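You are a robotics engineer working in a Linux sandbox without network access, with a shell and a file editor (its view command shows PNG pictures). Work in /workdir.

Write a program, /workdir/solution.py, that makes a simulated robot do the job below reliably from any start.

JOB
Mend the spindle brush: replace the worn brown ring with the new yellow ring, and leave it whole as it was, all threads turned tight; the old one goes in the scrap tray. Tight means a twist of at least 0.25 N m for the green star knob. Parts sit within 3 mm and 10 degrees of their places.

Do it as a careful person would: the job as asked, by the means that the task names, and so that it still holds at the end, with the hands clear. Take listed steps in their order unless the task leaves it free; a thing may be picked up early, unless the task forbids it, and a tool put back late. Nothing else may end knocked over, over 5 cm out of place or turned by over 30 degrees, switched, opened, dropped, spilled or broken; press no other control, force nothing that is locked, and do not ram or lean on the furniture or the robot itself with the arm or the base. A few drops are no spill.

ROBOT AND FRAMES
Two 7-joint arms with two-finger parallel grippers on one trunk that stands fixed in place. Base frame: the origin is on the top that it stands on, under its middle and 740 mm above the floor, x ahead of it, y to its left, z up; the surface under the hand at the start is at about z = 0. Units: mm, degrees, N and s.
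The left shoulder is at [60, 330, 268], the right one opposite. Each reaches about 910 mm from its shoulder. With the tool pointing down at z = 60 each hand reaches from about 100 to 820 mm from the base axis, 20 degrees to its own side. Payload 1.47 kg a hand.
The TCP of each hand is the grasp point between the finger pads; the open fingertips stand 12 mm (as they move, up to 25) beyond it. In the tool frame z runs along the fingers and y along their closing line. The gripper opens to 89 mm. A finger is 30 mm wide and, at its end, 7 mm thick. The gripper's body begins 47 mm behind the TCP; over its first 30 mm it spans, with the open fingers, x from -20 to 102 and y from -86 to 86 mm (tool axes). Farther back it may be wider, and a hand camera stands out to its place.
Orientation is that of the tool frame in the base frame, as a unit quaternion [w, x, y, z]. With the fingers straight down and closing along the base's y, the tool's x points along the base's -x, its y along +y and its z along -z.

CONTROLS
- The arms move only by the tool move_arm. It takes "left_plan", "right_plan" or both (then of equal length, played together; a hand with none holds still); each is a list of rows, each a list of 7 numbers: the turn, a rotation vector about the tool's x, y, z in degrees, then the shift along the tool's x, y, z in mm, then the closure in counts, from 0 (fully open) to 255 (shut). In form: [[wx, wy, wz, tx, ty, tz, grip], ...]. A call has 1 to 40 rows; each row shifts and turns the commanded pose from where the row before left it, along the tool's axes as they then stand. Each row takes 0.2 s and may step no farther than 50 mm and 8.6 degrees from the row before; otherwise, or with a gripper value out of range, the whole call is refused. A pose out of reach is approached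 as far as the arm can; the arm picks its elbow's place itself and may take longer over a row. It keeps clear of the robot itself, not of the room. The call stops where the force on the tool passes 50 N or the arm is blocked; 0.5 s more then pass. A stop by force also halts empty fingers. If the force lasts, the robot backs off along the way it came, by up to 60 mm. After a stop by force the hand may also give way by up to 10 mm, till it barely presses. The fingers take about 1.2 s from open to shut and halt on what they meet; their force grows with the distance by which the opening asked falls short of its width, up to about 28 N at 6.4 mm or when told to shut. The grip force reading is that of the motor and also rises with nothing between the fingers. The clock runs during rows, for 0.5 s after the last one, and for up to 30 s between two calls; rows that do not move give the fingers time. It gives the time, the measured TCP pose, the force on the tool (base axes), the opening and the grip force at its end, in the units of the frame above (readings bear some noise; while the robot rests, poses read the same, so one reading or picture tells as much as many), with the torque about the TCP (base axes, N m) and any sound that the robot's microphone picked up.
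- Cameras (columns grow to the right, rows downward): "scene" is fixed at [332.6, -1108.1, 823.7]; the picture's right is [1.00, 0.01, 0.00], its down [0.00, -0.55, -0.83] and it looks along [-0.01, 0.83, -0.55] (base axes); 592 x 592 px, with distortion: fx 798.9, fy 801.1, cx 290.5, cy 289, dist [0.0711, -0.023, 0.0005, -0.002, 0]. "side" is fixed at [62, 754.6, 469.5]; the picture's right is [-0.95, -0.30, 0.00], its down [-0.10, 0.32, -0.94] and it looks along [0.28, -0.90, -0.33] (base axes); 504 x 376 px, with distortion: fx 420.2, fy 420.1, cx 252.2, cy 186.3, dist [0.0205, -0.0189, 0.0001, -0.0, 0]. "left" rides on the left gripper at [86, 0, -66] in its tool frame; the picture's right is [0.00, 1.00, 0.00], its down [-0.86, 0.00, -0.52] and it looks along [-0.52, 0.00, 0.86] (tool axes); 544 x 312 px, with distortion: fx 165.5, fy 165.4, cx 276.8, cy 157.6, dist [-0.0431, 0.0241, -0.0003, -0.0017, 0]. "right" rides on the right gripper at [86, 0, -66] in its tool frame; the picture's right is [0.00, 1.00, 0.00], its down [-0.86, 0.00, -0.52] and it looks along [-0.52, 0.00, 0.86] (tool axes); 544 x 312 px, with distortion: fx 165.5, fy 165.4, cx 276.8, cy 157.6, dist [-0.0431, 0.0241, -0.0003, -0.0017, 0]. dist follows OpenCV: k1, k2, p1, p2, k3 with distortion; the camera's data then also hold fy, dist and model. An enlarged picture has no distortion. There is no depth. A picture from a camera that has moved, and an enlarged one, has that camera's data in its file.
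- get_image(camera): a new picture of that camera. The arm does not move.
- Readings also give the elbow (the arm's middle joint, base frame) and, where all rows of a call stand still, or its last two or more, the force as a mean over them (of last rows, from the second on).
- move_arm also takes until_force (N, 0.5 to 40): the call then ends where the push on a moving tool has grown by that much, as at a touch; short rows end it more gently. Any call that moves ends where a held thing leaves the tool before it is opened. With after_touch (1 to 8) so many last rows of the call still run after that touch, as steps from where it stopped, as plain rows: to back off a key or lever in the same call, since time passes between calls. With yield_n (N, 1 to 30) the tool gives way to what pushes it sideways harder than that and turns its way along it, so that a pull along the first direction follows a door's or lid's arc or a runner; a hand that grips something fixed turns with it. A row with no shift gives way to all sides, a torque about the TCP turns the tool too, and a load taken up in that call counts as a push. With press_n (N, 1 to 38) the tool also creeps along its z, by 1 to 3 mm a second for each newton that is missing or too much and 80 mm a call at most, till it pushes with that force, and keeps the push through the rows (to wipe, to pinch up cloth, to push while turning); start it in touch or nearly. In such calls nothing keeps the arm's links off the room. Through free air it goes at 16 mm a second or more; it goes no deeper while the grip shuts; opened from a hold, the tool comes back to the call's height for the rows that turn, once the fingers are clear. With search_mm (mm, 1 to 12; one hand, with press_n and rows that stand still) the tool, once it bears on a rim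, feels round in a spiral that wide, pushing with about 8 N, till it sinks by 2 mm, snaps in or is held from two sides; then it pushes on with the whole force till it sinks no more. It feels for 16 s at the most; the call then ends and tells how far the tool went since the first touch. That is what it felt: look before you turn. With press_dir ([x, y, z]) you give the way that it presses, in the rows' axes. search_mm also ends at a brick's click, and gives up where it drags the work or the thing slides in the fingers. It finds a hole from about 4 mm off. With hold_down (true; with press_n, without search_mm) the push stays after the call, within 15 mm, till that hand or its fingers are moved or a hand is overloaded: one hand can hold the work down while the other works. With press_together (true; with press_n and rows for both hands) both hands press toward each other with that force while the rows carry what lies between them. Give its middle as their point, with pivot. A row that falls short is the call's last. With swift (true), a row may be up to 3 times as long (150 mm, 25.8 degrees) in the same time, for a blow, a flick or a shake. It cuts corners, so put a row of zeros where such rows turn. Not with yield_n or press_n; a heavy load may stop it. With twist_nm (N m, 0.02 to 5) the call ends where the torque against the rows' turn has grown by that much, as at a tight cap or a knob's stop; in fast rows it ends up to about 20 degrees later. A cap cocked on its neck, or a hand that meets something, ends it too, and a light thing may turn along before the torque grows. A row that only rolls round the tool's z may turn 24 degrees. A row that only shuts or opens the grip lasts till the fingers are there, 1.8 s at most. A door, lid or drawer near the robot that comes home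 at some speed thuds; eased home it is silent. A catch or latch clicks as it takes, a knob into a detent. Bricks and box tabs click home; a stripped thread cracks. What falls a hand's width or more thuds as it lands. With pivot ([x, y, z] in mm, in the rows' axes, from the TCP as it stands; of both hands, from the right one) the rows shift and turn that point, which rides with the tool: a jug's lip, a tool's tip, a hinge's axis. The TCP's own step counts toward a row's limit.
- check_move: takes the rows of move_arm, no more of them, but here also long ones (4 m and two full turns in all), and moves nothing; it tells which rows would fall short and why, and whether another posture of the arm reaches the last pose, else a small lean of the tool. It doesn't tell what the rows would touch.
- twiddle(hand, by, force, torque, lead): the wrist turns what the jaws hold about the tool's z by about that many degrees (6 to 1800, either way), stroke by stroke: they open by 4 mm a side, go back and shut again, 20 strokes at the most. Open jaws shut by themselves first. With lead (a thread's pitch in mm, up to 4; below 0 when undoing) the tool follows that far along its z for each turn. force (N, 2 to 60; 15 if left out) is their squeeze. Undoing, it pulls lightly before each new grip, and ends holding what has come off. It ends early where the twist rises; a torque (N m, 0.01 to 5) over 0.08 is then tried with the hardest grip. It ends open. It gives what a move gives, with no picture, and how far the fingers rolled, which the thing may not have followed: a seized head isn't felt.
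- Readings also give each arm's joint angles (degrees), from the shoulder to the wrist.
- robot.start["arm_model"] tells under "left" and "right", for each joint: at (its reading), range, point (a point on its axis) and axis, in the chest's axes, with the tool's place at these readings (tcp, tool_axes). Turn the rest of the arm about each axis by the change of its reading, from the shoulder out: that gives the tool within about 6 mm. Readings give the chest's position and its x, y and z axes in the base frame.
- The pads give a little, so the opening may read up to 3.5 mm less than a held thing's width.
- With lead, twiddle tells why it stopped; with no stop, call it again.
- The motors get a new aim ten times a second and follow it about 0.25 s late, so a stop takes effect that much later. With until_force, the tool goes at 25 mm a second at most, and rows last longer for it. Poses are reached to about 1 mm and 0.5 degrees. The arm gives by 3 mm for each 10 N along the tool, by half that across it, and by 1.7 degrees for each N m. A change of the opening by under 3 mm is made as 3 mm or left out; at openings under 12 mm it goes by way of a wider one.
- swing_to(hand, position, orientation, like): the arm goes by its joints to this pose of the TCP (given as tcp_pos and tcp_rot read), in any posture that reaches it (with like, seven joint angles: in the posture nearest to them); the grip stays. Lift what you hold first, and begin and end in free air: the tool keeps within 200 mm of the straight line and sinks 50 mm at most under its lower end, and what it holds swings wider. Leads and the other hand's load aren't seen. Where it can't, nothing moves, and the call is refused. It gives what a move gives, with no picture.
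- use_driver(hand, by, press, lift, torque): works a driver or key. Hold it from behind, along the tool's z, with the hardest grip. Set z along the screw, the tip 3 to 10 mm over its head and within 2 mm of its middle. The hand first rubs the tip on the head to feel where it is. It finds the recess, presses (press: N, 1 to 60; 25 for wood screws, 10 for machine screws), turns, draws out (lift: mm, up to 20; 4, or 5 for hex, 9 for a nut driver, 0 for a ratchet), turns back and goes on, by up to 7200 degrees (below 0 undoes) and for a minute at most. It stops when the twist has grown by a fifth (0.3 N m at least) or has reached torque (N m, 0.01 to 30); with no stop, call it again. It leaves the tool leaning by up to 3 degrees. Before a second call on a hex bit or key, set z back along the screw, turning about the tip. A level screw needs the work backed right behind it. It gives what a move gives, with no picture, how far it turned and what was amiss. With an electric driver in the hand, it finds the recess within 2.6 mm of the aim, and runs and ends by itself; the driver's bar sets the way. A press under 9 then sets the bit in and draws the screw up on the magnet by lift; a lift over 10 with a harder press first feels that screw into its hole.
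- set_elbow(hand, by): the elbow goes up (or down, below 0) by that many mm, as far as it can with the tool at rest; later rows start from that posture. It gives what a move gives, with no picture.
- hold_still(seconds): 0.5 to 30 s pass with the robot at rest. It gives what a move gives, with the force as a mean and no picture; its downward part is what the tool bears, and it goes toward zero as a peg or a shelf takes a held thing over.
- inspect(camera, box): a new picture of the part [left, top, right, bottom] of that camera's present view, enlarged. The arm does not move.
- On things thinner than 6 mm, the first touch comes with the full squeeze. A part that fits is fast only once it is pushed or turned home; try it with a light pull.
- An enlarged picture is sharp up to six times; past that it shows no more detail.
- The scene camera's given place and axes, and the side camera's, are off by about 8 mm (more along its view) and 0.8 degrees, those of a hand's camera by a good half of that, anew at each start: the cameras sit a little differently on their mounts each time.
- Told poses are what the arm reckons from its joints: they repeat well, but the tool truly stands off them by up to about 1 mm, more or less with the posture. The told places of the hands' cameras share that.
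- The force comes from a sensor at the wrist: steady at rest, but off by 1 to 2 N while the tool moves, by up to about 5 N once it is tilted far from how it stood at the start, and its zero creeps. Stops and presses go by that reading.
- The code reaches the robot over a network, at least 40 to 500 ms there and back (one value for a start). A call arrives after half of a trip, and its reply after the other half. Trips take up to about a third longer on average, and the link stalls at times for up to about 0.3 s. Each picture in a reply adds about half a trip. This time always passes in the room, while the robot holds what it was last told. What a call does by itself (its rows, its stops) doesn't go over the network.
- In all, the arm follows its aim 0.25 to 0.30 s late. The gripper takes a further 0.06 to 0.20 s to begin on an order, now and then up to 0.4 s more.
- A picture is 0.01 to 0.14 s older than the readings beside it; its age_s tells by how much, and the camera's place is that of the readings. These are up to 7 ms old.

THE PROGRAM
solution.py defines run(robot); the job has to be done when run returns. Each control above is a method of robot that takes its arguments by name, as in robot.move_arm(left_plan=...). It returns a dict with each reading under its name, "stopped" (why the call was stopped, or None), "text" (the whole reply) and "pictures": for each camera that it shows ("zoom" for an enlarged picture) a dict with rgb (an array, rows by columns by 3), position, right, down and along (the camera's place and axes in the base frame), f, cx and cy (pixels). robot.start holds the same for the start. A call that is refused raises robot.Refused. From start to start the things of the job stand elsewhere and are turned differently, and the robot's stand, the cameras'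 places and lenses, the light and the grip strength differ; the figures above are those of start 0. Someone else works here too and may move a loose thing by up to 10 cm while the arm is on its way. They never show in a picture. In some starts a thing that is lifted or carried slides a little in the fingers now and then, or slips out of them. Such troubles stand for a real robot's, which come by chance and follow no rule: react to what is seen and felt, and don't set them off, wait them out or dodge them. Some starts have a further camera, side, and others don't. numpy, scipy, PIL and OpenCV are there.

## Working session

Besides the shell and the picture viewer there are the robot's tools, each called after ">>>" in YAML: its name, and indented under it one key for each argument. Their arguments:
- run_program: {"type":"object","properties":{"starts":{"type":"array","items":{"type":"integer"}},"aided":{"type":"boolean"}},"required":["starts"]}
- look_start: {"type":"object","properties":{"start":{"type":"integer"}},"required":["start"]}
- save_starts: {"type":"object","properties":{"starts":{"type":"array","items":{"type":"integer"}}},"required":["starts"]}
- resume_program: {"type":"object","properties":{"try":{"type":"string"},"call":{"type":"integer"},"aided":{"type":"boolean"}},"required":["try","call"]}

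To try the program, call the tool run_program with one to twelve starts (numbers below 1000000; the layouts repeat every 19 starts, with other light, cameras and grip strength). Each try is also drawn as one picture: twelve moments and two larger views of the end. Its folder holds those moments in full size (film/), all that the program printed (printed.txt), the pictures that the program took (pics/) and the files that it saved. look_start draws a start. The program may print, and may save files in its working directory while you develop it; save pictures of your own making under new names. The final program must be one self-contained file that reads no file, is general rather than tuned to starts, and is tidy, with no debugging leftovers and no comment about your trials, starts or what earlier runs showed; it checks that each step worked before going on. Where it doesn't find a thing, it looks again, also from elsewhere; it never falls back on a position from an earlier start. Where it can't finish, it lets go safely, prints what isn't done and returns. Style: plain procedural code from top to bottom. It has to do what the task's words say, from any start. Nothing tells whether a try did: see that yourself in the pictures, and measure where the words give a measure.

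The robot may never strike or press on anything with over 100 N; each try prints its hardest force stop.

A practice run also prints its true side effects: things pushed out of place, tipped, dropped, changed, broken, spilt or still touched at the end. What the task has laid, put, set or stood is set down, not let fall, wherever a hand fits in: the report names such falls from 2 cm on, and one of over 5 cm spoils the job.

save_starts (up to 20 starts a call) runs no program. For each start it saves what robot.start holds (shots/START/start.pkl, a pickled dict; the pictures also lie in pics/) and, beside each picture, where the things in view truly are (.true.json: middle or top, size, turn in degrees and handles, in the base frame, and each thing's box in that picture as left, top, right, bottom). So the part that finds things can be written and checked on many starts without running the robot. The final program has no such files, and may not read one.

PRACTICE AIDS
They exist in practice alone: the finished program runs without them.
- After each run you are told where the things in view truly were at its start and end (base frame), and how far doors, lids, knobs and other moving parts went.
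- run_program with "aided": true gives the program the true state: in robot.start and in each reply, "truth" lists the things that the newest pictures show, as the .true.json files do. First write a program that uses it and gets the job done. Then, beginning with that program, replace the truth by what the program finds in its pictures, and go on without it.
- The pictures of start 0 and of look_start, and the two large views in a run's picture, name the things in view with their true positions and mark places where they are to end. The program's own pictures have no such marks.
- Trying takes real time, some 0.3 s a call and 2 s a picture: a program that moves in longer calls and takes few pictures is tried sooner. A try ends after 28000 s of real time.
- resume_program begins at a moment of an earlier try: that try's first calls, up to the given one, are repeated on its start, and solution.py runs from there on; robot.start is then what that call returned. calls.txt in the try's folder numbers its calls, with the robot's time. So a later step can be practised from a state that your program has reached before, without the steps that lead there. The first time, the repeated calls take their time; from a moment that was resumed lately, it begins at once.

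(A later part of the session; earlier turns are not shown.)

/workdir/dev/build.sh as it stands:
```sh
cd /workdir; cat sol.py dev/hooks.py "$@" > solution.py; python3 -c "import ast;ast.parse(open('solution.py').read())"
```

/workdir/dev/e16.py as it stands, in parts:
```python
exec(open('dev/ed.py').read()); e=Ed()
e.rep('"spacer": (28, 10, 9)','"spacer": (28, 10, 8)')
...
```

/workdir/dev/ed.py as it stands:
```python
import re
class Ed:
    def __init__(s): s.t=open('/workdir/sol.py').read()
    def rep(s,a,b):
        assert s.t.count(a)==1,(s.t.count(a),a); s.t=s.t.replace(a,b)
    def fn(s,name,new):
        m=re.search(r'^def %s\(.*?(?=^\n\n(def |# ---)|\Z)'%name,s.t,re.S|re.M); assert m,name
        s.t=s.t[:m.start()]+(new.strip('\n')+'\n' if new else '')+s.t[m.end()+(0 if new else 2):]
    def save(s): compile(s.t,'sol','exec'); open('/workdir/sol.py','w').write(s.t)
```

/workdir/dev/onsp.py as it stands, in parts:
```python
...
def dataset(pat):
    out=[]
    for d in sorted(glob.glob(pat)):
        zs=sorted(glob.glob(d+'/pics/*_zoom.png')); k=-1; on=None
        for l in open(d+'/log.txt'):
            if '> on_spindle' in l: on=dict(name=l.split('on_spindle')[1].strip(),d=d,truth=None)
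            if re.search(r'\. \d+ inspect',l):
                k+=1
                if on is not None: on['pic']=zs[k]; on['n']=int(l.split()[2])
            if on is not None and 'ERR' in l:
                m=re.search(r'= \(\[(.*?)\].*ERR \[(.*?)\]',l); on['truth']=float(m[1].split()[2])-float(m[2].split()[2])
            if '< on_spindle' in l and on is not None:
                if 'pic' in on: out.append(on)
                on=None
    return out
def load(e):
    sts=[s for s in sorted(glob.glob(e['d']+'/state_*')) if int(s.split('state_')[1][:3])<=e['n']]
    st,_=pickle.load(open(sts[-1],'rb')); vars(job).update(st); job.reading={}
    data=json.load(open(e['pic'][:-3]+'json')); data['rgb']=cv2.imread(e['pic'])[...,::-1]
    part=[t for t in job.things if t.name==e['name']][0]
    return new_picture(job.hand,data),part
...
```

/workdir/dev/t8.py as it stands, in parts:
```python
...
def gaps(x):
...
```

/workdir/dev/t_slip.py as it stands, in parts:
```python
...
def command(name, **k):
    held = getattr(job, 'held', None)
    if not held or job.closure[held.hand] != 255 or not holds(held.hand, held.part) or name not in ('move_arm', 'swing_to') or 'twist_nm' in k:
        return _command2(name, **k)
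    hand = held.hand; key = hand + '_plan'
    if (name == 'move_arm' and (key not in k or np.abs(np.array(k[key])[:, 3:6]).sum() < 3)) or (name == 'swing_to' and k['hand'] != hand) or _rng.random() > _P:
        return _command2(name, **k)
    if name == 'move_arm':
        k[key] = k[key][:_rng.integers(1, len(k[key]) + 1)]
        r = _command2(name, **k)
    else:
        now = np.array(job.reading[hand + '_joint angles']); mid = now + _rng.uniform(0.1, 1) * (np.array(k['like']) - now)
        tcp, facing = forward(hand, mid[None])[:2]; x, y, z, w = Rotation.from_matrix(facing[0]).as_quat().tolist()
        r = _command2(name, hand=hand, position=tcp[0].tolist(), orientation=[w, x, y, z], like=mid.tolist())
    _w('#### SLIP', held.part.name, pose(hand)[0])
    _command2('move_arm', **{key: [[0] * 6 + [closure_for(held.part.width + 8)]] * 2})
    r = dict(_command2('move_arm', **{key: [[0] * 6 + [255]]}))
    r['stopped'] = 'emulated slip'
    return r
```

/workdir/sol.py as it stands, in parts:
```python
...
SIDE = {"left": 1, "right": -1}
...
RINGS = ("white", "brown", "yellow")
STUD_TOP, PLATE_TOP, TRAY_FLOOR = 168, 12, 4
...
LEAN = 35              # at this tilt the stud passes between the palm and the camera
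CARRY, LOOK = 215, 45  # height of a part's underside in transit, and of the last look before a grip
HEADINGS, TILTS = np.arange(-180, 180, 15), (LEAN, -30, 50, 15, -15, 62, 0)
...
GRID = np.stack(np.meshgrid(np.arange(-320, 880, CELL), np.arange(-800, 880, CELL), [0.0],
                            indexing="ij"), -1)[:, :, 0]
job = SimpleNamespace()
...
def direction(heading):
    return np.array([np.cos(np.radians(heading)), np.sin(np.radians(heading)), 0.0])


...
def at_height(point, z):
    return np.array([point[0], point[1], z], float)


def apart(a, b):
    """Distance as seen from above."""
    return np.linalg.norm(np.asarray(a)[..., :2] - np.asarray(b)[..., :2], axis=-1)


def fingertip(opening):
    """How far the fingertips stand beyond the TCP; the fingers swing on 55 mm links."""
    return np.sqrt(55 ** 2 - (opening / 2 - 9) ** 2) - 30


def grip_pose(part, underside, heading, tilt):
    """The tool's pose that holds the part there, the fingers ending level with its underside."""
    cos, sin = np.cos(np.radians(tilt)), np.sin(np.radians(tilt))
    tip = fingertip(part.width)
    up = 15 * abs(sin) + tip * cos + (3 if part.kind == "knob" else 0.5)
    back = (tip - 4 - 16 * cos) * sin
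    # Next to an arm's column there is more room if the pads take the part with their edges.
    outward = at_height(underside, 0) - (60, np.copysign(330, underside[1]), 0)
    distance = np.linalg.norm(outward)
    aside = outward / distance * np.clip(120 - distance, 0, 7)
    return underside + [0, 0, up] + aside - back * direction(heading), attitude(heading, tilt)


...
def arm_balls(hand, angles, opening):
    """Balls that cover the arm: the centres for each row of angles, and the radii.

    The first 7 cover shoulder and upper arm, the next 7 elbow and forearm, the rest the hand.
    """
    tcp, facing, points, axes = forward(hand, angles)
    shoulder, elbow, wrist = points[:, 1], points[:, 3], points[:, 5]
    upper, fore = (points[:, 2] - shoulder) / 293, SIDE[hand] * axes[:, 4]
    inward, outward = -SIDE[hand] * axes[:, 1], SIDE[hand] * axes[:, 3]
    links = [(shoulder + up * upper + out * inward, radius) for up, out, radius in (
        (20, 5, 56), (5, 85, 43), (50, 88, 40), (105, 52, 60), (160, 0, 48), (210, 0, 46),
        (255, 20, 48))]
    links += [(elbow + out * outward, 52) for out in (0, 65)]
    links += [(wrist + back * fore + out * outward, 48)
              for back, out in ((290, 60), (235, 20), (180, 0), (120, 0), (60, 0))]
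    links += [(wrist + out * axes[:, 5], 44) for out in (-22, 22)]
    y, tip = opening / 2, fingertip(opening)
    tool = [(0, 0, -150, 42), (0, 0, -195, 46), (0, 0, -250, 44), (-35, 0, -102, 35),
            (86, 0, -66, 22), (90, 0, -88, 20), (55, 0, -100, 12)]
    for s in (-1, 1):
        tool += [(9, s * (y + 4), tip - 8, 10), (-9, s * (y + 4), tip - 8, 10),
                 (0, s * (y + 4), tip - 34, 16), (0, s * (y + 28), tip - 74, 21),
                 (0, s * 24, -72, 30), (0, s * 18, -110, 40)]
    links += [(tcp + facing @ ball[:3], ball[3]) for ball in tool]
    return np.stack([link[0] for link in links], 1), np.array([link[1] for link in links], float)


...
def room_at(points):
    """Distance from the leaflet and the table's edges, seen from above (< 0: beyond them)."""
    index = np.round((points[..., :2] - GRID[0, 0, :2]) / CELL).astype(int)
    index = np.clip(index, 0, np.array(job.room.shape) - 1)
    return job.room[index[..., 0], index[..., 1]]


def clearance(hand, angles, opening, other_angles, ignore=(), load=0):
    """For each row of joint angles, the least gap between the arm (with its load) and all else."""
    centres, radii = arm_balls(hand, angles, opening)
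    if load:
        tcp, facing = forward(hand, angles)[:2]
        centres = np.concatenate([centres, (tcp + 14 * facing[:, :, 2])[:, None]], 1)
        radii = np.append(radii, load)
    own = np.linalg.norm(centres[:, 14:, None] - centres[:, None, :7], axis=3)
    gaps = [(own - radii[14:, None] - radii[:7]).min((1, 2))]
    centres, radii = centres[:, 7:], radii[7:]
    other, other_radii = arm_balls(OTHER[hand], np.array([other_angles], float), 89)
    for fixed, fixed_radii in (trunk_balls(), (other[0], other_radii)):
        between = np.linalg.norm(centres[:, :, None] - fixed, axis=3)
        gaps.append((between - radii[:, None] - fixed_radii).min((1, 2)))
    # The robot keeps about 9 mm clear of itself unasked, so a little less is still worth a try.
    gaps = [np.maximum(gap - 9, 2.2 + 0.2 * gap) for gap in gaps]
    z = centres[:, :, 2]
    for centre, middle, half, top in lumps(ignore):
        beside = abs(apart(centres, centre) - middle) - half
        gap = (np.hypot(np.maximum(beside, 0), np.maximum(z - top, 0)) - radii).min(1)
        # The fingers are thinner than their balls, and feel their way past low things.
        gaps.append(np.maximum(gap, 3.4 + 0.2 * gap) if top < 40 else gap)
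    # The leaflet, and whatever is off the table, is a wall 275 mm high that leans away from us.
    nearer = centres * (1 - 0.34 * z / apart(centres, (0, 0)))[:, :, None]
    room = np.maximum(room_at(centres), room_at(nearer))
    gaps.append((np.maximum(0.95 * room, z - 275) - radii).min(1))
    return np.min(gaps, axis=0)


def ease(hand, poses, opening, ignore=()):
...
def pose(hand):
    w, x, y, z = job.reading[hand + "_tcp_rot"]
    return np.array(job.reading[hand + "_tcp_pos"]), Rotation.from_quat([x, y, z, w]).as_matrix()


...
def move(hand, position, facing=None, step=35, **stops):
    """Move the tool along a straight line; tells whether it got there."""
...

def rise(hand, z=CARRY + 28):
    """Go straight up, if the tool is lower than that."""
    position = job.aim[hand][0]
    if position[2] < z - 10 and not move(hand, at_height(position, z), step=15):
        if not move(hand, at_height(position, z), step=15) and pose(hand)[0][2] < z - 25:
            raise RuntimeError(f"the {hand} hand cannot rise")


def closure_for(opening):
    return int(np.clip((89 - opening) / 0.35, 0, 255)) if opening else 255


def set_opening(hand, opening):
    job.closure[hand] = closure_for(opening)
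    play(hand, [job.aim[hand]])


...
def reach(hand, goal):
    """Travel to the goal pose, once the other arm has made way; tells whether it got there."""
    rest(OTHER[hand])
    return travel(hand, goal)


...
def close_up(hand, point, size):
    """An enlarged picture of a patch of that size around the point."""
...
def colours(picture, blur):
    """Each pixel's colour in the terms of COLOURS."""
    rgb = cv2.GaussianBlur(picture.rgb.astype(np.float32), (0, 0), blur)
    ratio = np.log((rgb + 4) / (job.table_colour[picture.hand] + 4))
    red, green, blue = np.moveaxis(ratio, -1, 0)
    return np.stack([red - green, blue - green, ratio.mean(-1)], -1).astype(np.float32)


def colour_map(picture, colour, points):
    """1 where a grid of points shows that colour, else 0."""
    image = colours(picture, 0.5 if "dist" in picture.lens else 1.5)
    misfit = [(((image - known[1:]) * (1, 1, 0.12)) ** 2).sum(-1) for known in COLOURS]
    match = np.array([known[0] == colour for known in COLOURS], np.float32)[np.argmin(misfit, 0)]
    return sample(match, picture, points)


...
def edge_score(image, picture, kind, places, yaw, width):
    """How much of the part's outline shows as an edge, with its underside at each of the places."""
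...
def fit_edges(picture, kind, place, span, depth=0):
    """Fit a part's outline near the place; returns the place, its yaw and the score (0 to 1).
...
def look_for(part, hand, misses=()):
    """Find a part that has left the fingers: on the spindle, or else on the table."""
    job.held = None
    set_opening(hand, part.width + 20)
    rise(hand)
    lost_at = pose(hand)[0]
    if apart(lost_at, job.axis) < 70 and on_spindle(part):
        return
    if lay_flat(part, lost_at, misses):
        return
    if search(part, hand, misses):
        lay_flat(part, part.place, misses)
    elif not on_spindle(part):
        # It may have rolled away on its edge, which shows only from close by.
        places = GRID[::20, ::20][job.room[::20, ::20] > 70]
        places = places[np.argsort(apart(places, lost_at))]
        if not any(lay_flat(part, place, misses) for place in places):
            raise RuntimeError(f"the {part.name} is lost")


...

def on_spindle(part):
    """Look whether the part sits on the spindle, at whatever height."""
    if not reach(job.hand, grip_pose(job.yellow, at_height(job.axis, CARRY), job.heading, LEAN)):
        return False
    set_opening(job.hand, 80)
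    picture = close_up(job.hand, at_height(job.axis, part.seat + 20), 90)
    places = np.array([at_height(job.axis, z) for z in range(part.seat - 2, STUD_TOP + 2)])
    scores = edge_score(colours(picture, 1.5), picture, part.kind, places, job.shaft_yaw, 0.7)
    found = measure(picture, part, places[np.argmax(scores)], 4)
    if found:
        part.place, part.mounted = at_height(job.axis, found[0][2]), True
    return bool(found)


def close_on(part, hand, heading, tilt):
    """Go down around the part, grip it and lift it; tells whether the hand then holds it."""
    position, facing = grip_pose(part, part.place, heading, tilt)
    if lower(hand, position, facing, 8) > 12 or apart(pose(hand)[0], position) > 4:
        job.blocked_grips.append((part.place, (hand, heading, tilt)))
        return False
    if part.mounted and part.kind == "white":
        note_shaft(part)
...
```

View /tmp/onsp.png

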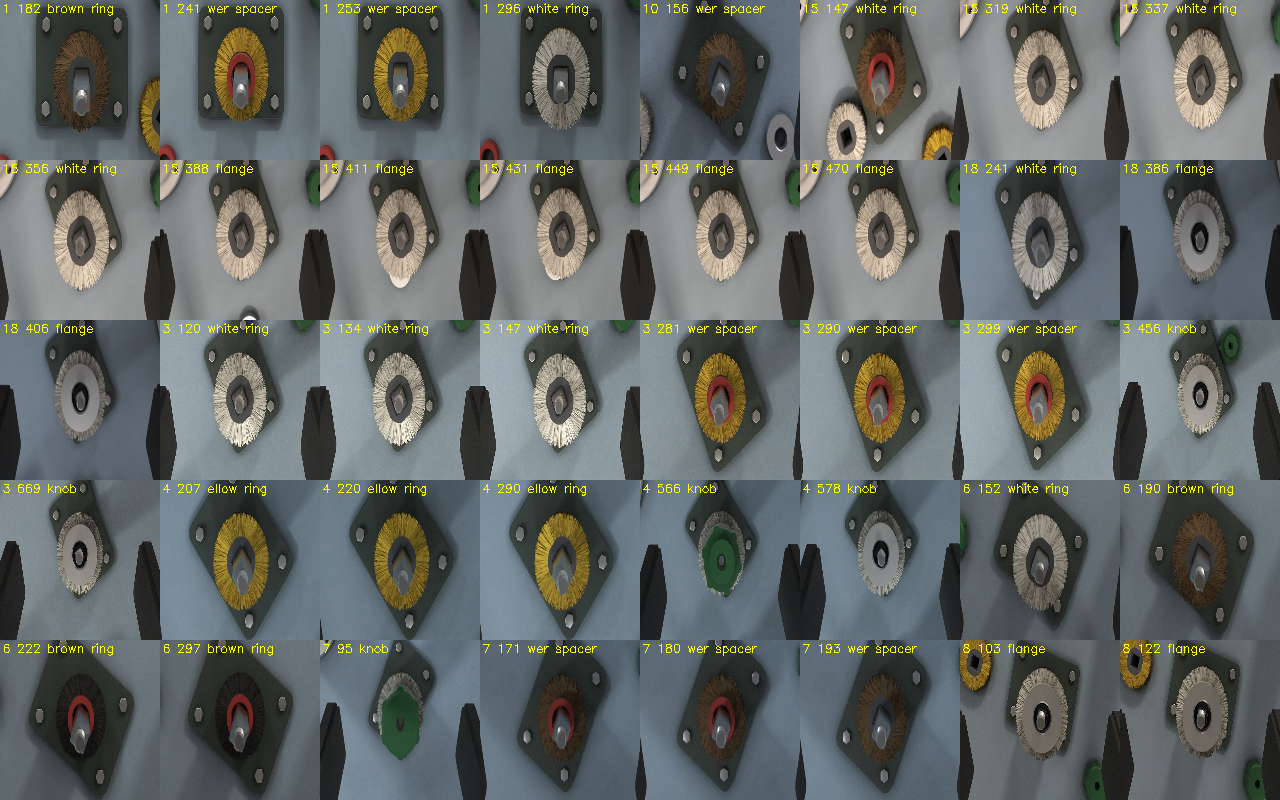

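```bash
cd /workdir && cat > /tmp/o2.py <<'EOF'
import sys; sys.path.insert(0,'/workdir/dev')
from onsp import *
for e in dataset('runs/038_start*'):
    pic,part=load(e)
    band=at_height(job.axis,part.seat+part.height)+np.array([[r*direction(t) for t in HEADINGS] for r in (11,12,13)])
    print(e['d'][14:],e['n'],e['name'],e['truth'],*['%s %.2f'%(c,colour_map(pic,c,band).mean()) for c in ('spacer','pale','knob')])
EOF
python3 /tmp/o2.py | column -c 200
```

```text
bash: column: command not found
Exception ignored on flushing sys.stdout:
BrokenPipeError: [Errno 32] Broken pipe
```

```bash
cd /workdir && python3 /tmp/o2.py | paste - - 
```

```text
1 182 brown ring 76.0 spacer 0.00 pale 0.12 knob 0.00	1 241 lower spacer 92.0 spacer 0.77 pale 0.12 knob 0.00
1 253 lower spacer None spacer 0.00 pale 0.03 knob 0.00	1 296 lower white ring 102.0 spacer 0.00 pale 0.00 knob 0.00
10 156 lower spacer None spacer 0.00 pale 0.10 knob 0.00	15 147 lower white ring None spacer 0.64 pale 0.15 knob 0.00
15 319 upper white ring 127.0 spacer 0.00 pale 0.27 knob 0.00	15 337 upper white ring 127.0 spacer 0.00 pale 0.26 knob 0.00
15 356 upper white ring 127.0 spacer 0.00 pale 0.22 knob 0.00	15 388 flange None spacer 0.00 pale 0.41 knob 0.00
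15 411 flange None spacer 0.00 pale 0.41 knob 0.00	15 431 flange None spacer 0.00 pale 0.41 knob 0.00
15 449 flange None spacer 0.00 pale 0.45 knob 0.00	15 470 flange None spacer 0.00 pale 0.43 knob 0.00
18 241 lower white ring 102.0 spacer 0.00 pale 0.23 knob 0.00	18 386 flange None spacer 0.00 pale 1.00 knob 0.00
18 406 flange None spacer 0.00 pale 1.00 knob 0.00	3 120 upper white ring 127.0 spacer 0.00 pale 0.06 knob 0.00
3 134 upper white ring 127.0 spacer 0.00 pale 0.03 knob 0.00	3 147 upper white ring 127.0 spacer 0.00 pale 0.09 knob 0.00
3 281 lower spacer 92.0 spacer 0.69 pale 0.16 knob 0.00	3 290 lower spacer 92.0 spacer 0.69 pale 0.19 knob 0.00
3 299 lower spacer 92.0 spacer 0.72 pale 0.20 knob 0.00	3 456 knob None spacer 0.00 pale 0.96 knob 0.00
3 669 knob None spacer 0.00 pale 0.94 knob 0.00	4 207 yellow ring 76.0 spacer 0.00 pale 0.25 knob 0.00
4 220 yellow ring 76.0 spacer 0.00 pale 0.21 knob 0.00	4 290 yellow ring 76.0 spacer 0.00 pale 0.31 knob 0.00
4 566 knob 153.0 spacer 0.00 pale 0.00 knob 1.00	4 578 knob None spacer 0.00 pale 0.91 knob 0.00
6 152 lower white ring 102.0 spacer 0.00 pale 0.23 knob 0.00	6 190 brown ring 76.0 spacer 0.00 pale 0.14 knob 0.00
6 222 brown ring None spacer 0.73 pale 0.12 knob 0.00	6 297 brown ring None spacer 0.73 pale 0.12 knob 0.00
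7 95 knob 161.0 spacer 0.00 pale 0.00 knob 1.00	7 171 lower spacer 92.0 spacer 0.75 pale 0.04 knob 0.00
7 180 lower spacer 92.0 spacer 0.75 pale 0.17 knob 0.00	7 193 lower spacer None spacer 0.00 pale 0.14 knob 0.00
8 103 flange None spacer 0.00 pale 1.00 knob 0.00	8 122 flange None spacer 0.00 pale 1.00 knob 0.00
```

```bash
cd /workdir && python3 - <<'EOF'
exec(open('dev/ed.py').read()); e=Ed()
e.fn('on_spindle','''
def on_spindle(part):
    """Look whether the part is on the spindle: on its seat, or caught higher up."""
    if not reach(job.hand, grip_pose(job.yellow, at_height(job.axis, CARRY), job.heading, LEAN)):
        return False
    set_opening(job.hand, 80)
    seat, is_ring = at_height(job.axis, part.seat), part.kind in RINGS
    picture = close_up(job.hand, seat + [0, 0, 20], 90)
    # The topmost part's colour shows next to the shaft; there a ring's hub hides the spacer.
    band = seat + [0, 0, part.height] + [[12 * direction(heading) for heading in HEADINGS]]
    if (colour_map(picture, "spacer" if is_ring else part.colour, band).mean() > 0.35) == is_ring:
        return False
    places = np.array([at_height(seat, z) for z in range(part.seat, STUD_TOP + 2)])
    scores = edge_score(colours(picture, 1.5), picture, part.kind, places, job.shaft_yaw, 0.7)
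    higher = places[np.argmax(scores)]
    seated, caught = (fit_edges(picture, part.kind, place, 2.4)[2] for place in (seat, higher))
    if max(seated, caught) < 0.5:
        return False
    part.place, part.mounted = higher if caught > seated + 0.06 else seat, True
    return True
''')
e.rep('''        places = GRID[::20, ::20][job.room[::20, ::20] > 70]
''','''        places = GRID[(job.room > 70) & (apart(GRID, job.axis) < 330) & COARSE]
''') if 0 else None
e.rep('''        places = GRID[::20, ::20][job.room[::20, ::20] > 70]
''','''        places = GRID[::20, ::20][((job.room > 70) & (apart(GRID, job.axis) < 350))[::20, ::20]]
''')
e.rep('''    # The leaflet, and whatever is off the table, is a wall 275 mm high that leans away from us.
    nearer = centres * (1 - 0.34 * z / apart(centres, (0, 0)))[:, :, None]
    room = np.maximum(room_at(centres), room_at(nearer))
    gaps.append((np.maximum(0.95 * room, z - 275) - radii).min(1))
''','''    # The leaflet, and whatever is off the table, is a wall 275 mm high that leans away from us.
    nearer = centres * (1 - 0.34 * z / apart(centres, (0, 0)))[:, :, None]
    room = np.maximum(room_at(centres), room_at(nearer))
    gaps.append((np.maximum(0.95 * room, z - 275) - radii).min(1))
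    # Far ahead, it may be the wall of the room.
    gaps.append((np.maximum(room_at(centres), 660 - centres[:, :, 0]) - radii).min(1))
''')
e.save()
EOF
cat > solution.py <<'EOF'
def run(robot):
    print(robot.start['text'][:700])
    for i in range(3):
        r = robot.move_arm(right_plan=[[0,0,0,0,0,-15,255]]*4)
        print(r['text'][:600], r['right_tcp_pos'])
EOF
grep -n "heading\|tilt" /dev/null; grep " \. 19[5-7] " runs/038_start11/log.txt | cut -c1-100; grep -c . runs/038_start11/calls.txt; grep -n "41[0-9]\.[0-9] s\|42[0-9]\.[0-9] s" runs/038_start11/calls.txt
```

```text
 415.7       . 195 mo r [ 161.1 -370.   110.4] F [ 0.1 -1.   0.2] Mz -0.07 w 0.0 J -14 -39 -2 170 -4
 418.3        . 196 mo r [ 161.8 -370.4   67.2] F [ 0.  -0.9  0.3] Mz -0.07 w 0.0 J -14 -30 -2 173 -
 419.5       . 197 mo r [ 161.4 -369.2   67.2] F [ 0.1 -1.1 -0.1] Mz -0.07 w 0.0 J -14 -30 -2 173 -4
202
192:192 410.8 s swing_to
193:193 412.1 s swing_to
194:194 414.3 s move_arm
195:195 415.7 s move_arm
196:196 418.3 s move_arm
197:197 419.5 s move_arm
198:198 420.5 s move_arm
199:199 421.5 s move_arm
200:200 423.5 s move_arm
201:201 425.7 s move_arm
202:202 428.9 s move_arm
```

>>> resume_program:
  try: "038_start11"
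  call: 197

```text
start 11: the program ran to its end; ended at 424 s after 3 calls; force stops 0; side effects: none; picture: runs/039_start11/film.png
truly, at the start (base frame, mm): black ring middle [223.0, 80.0, 32.0], turned -90.0 degrees; red spacer middle [223.0, 80.0, 45.0], turned -90.0 degrees; black ring middle [223.0, 80.0, 58.0], turned -90.0 degrees; yellow ring middle [122.0, -191.0, 8.0], turned -108.0 degrees; red spacer middle [223.0, 80.0, 97.0], turned -90.0 degrees; white ring middle [223.0, 80.0, 110.0], turned -90.0 degrees; red spacer middle [223.0, 80.0, 123.0], turned -90.0 degrees; white ring middle [223.0, 80.0, 136.0], turned -90.0 degrees; silver flange middle [223.0, 80.0, 149.0], turned -90.0 degrees; green star knob middle [223.0, 80.0, 164.0], turned -90.0 degrees; worn brown ring middle [223.0, 80.0, 84.0], turned -90.0 degrees; brush scrap top [250.0, 365.0, 4.0], turned -87.0 degrees; leaflet middle [498.0, -34.0, 133.0], turned -87.0 degrees
truly, at the end (base frame, mm): black ring middle [223.0, 80.0, 32.0], turned -90.0 degrees; red spacer middle [223.0, 80.0, 45.0], turned -90.0 degrees; black ring middle [223.0, 80.0, 58.0], turned -90.0 degrees; red spacer middle [223.0, 80.0, 71.0], turned -90.0 degrees; yellow ring middle [251.0, -465.0, 28.0], turned -63.0 degrees; red spacer middle [208.0, 208.0, 5.0], turned -90.0 degrees; white ring middle [304.0, -128.0, 8.0], turned -150.0 degrees; red spacer middle [304.0, 184.0, 5.0], turned -120.0 degrees; white ring middle [208.0, -104.0, 8.0], turned -120.0 degrees; silver flange middle [160.0, -32.0, 5.0], turned -120.0 degrees; green star knob middle [280.0, -32.0, 10.0], turned -61.0 degrees; worn brown ring middle [248.0, 367.0, 12.0], turned -106.0 degrees; brush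 scrap top [250.0, 365.0, 4.0], turned -87.0 degrees; leaflet middle [498.0, -34.0, 133.0], turned -87.0 degrees
0.608, 0.794, -0.001]
left_force: [-0.1, 0.2, 0.2]
left_moment: [-0.04, -0.01, 0.02]
left_width: 74.4
left_finger_force: 0.0
left_joint angles: [-26.5, -27.0, -2.2, 102.0, -1.0, 105.1, -133.7]
left_elbow: [-17.9, 292.9, 552.9]
right_tcp_pos: [161.0, -368.7, 67.4]
right_tcp_rot: [-0.02, 0.963, -0.074, -0.259]
right_force: [0.1, -0.7, -0.1]
right_moment: [0.09, 0.04, -0.05]
right_width: 0.0
right_finger_force: 14.4
right_joint angles: [-13.6, -30.0, -1.7, 173.5, -4.2, 66.6, -3.3]
right_elbow: [-38.1, -307.9, 547.9]
right hand out of reach, approached as far as the arm can: row 2 (row 2: the arm would meet the robot's body
clock: 420.2
left_tcp_pos: [320.4, 480.0, 469.6]
left_tcp_rot: [-0.001, -0.608, 0.794, -0.001]
left_force: [-0.1, 0.2, 0.1]
left_moment: [-0.03, -0.01, 0.01]
left_width: 74.4
left_finger_force: 0.1
left_joint angles: [-26.5, -27.0, -2.2, 102.0, -1.0, 105.1, -133.7]
left_elbow: [-17.9, 292.9, 552.9]
right_tcp_pos: [191.0, -372.8, 119.4]
right_tcp_rot: [-0.02, 0.963, -0.074, -0.259]
right_force: [0.0, -1.1, -0.1]
right_moment: [0.14, 0.03, -0.07]
right_width: 0.0
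right_finger_force: 15.0
right_joint angles: [-12.7, -31.9, -1.2, 164.3, -3.1, 77.7, -3.4]
right_elbow: [-48.0, -307.0, 544.0]
right j [191.0, -372.8, 119.4]
clock: 421.8
left_tcp_pos: [320.4, 480.0, 469.6]
left_tcp_rot: [-0.001, -0.608, 0.794, -0.001]
left_force: [-0.1, 0.1, 0.3]
left_moment: [-0.03, -0.02, 0.01]
left_width: 74.4
left_finger_force: 0.1
left_joint angles: [-26.5, -27.0, -2.2, 102.0, -1.0, 105.1, -133.7]
left_elbow: [-17.9, 292.9, 552.9]
right_tcp_pos: [221.0, -378.2, 171.2]
right_tcp_rot: [-0.02, 0.963, -0.074, -0.259]
right_force: [0.2, -1.0, -0.2]
right_moment: [0.13, 0.05, -0.07]
right_width: 0.0
right_finger_force: 15.0
right_joint angles: [-12.3, -30.4, -0.9, 153.9, -2.6, 86.6, -3.4]
right_elbow: [-40.9, -308.9, 546.9]
right j [221.0, -378.2, 171.2]
clock: 423.4
left_tcp_pos: [320.4, 480.0, 469.6]
left_tcp_rot: [-0.001, -0.608, 0.794, -0.001]
left_force: [-0.1, 0.1, 0.3]
left_moment: [-0.02, -0.02, 0.01]
left_width: 74.4
left_finger_force: 0.0
left_joint angles: [-26.5, -27.0, -2.2, 102.0, -1.0, 105.1, -133.7]
left_elbow: [-17.9, 292.9, 552.9]
right_tcp_pos: [250.5, -382.2, 223.3]
right_tcp_rot: [-0.02, 0.963, -0.074, -0.259]
right_force: [0.1, -1.0, 0.1]
right_moment: [0.13, 0.02, -0.08]
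right_width: 0.0
right_finger_force: 14.8
right_joint angles: [-12.0, -27.3, -0.7, 142.8, -2.2, 94.5, -3.3]
right_elbow: [-26.0, -312.1, 553.0]
right jo [250.5, -382.2, 223.3]
```

```bash
cd /workdir && python3 - <<'EOF'
exec(open('dev/ed.py').read()); e=Ed()
e.fn('rise','''
def rise(hand, z=CARRY + 28):
    """Go straight up, if the tool is lower than that."""
    for attempt in range(4):
        if attempt > 1:
            # The arm may be up against its own column.
            move(hand, job.aim[hand][0] + 12 * outward(job.aim[hand][0]), until_force=5)
        position = job.aim[hand][0]
        if position[2] > z - 10 or move(hand, at_height(position, z), step=15):
            return
    if pose(hand)[0][2] < z - 25:
        raise RuntimeError(f"the {hand} hand cannot rise")
''')
e.rep('''def fingertip(opening):''','''def column_near(place):
    """The foot of the nearer one of the two arms' columns."""
    return np.array([60, np.copysign(330, place[1]), 0])


def outward(place):
    """The level direction that leads away from the nearer column."""
    return (at_height(place, 0) - column_near(place)) / apart(place, column_near(place))


def fingertip(opening):''')
e.rep('''    outward = at_height(underside, 0) - (60, np.copysign(330, underside[1]), 0)
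    distance = np.linalg.norm(outward)
    aside = outward / distance * np.clip(120 - distance, 0, 7)
''','''    aside = outward(underside) * np.clip(120 - apart(underside, column_near(underside)), 0, 7)
''')
e.rep('''    inward, outward = -SIDE[hand] * axes[:, 1], SIDE[hand] * axes[:, 3]
''','''    inward, across = -SIDE[hand] * axes[:, 1], SIDE[hand] * axes[:, 3]
''')
e.rep("(elbow + out * outward, 52)","(elbow + out * across, 52)")
e.rep("back * fore + out * outward, 48)","back * fore + out * across, 48)")
e.save()
EOF
sed -i 's/or _rng.random() > _P:/or _rng.random() > (0.01 if name == "swing_to" else 0.2 if apart(pose(hand)[0], job.axis) < 15 else 0.05):/' dev/t_slip.py; grep -n "outward" sol.py; sh dev/build.sh dev/t_slip.py
```

```text
87:def outward(place):
104:    aside = outward(underside) * np.clip(120 - apart(underside, column_near(underside)), 0, 7)
338:            move(hand, job.aim[hand][0] + 12 * outward(job.aim[hand][0]), until_force=5)
```

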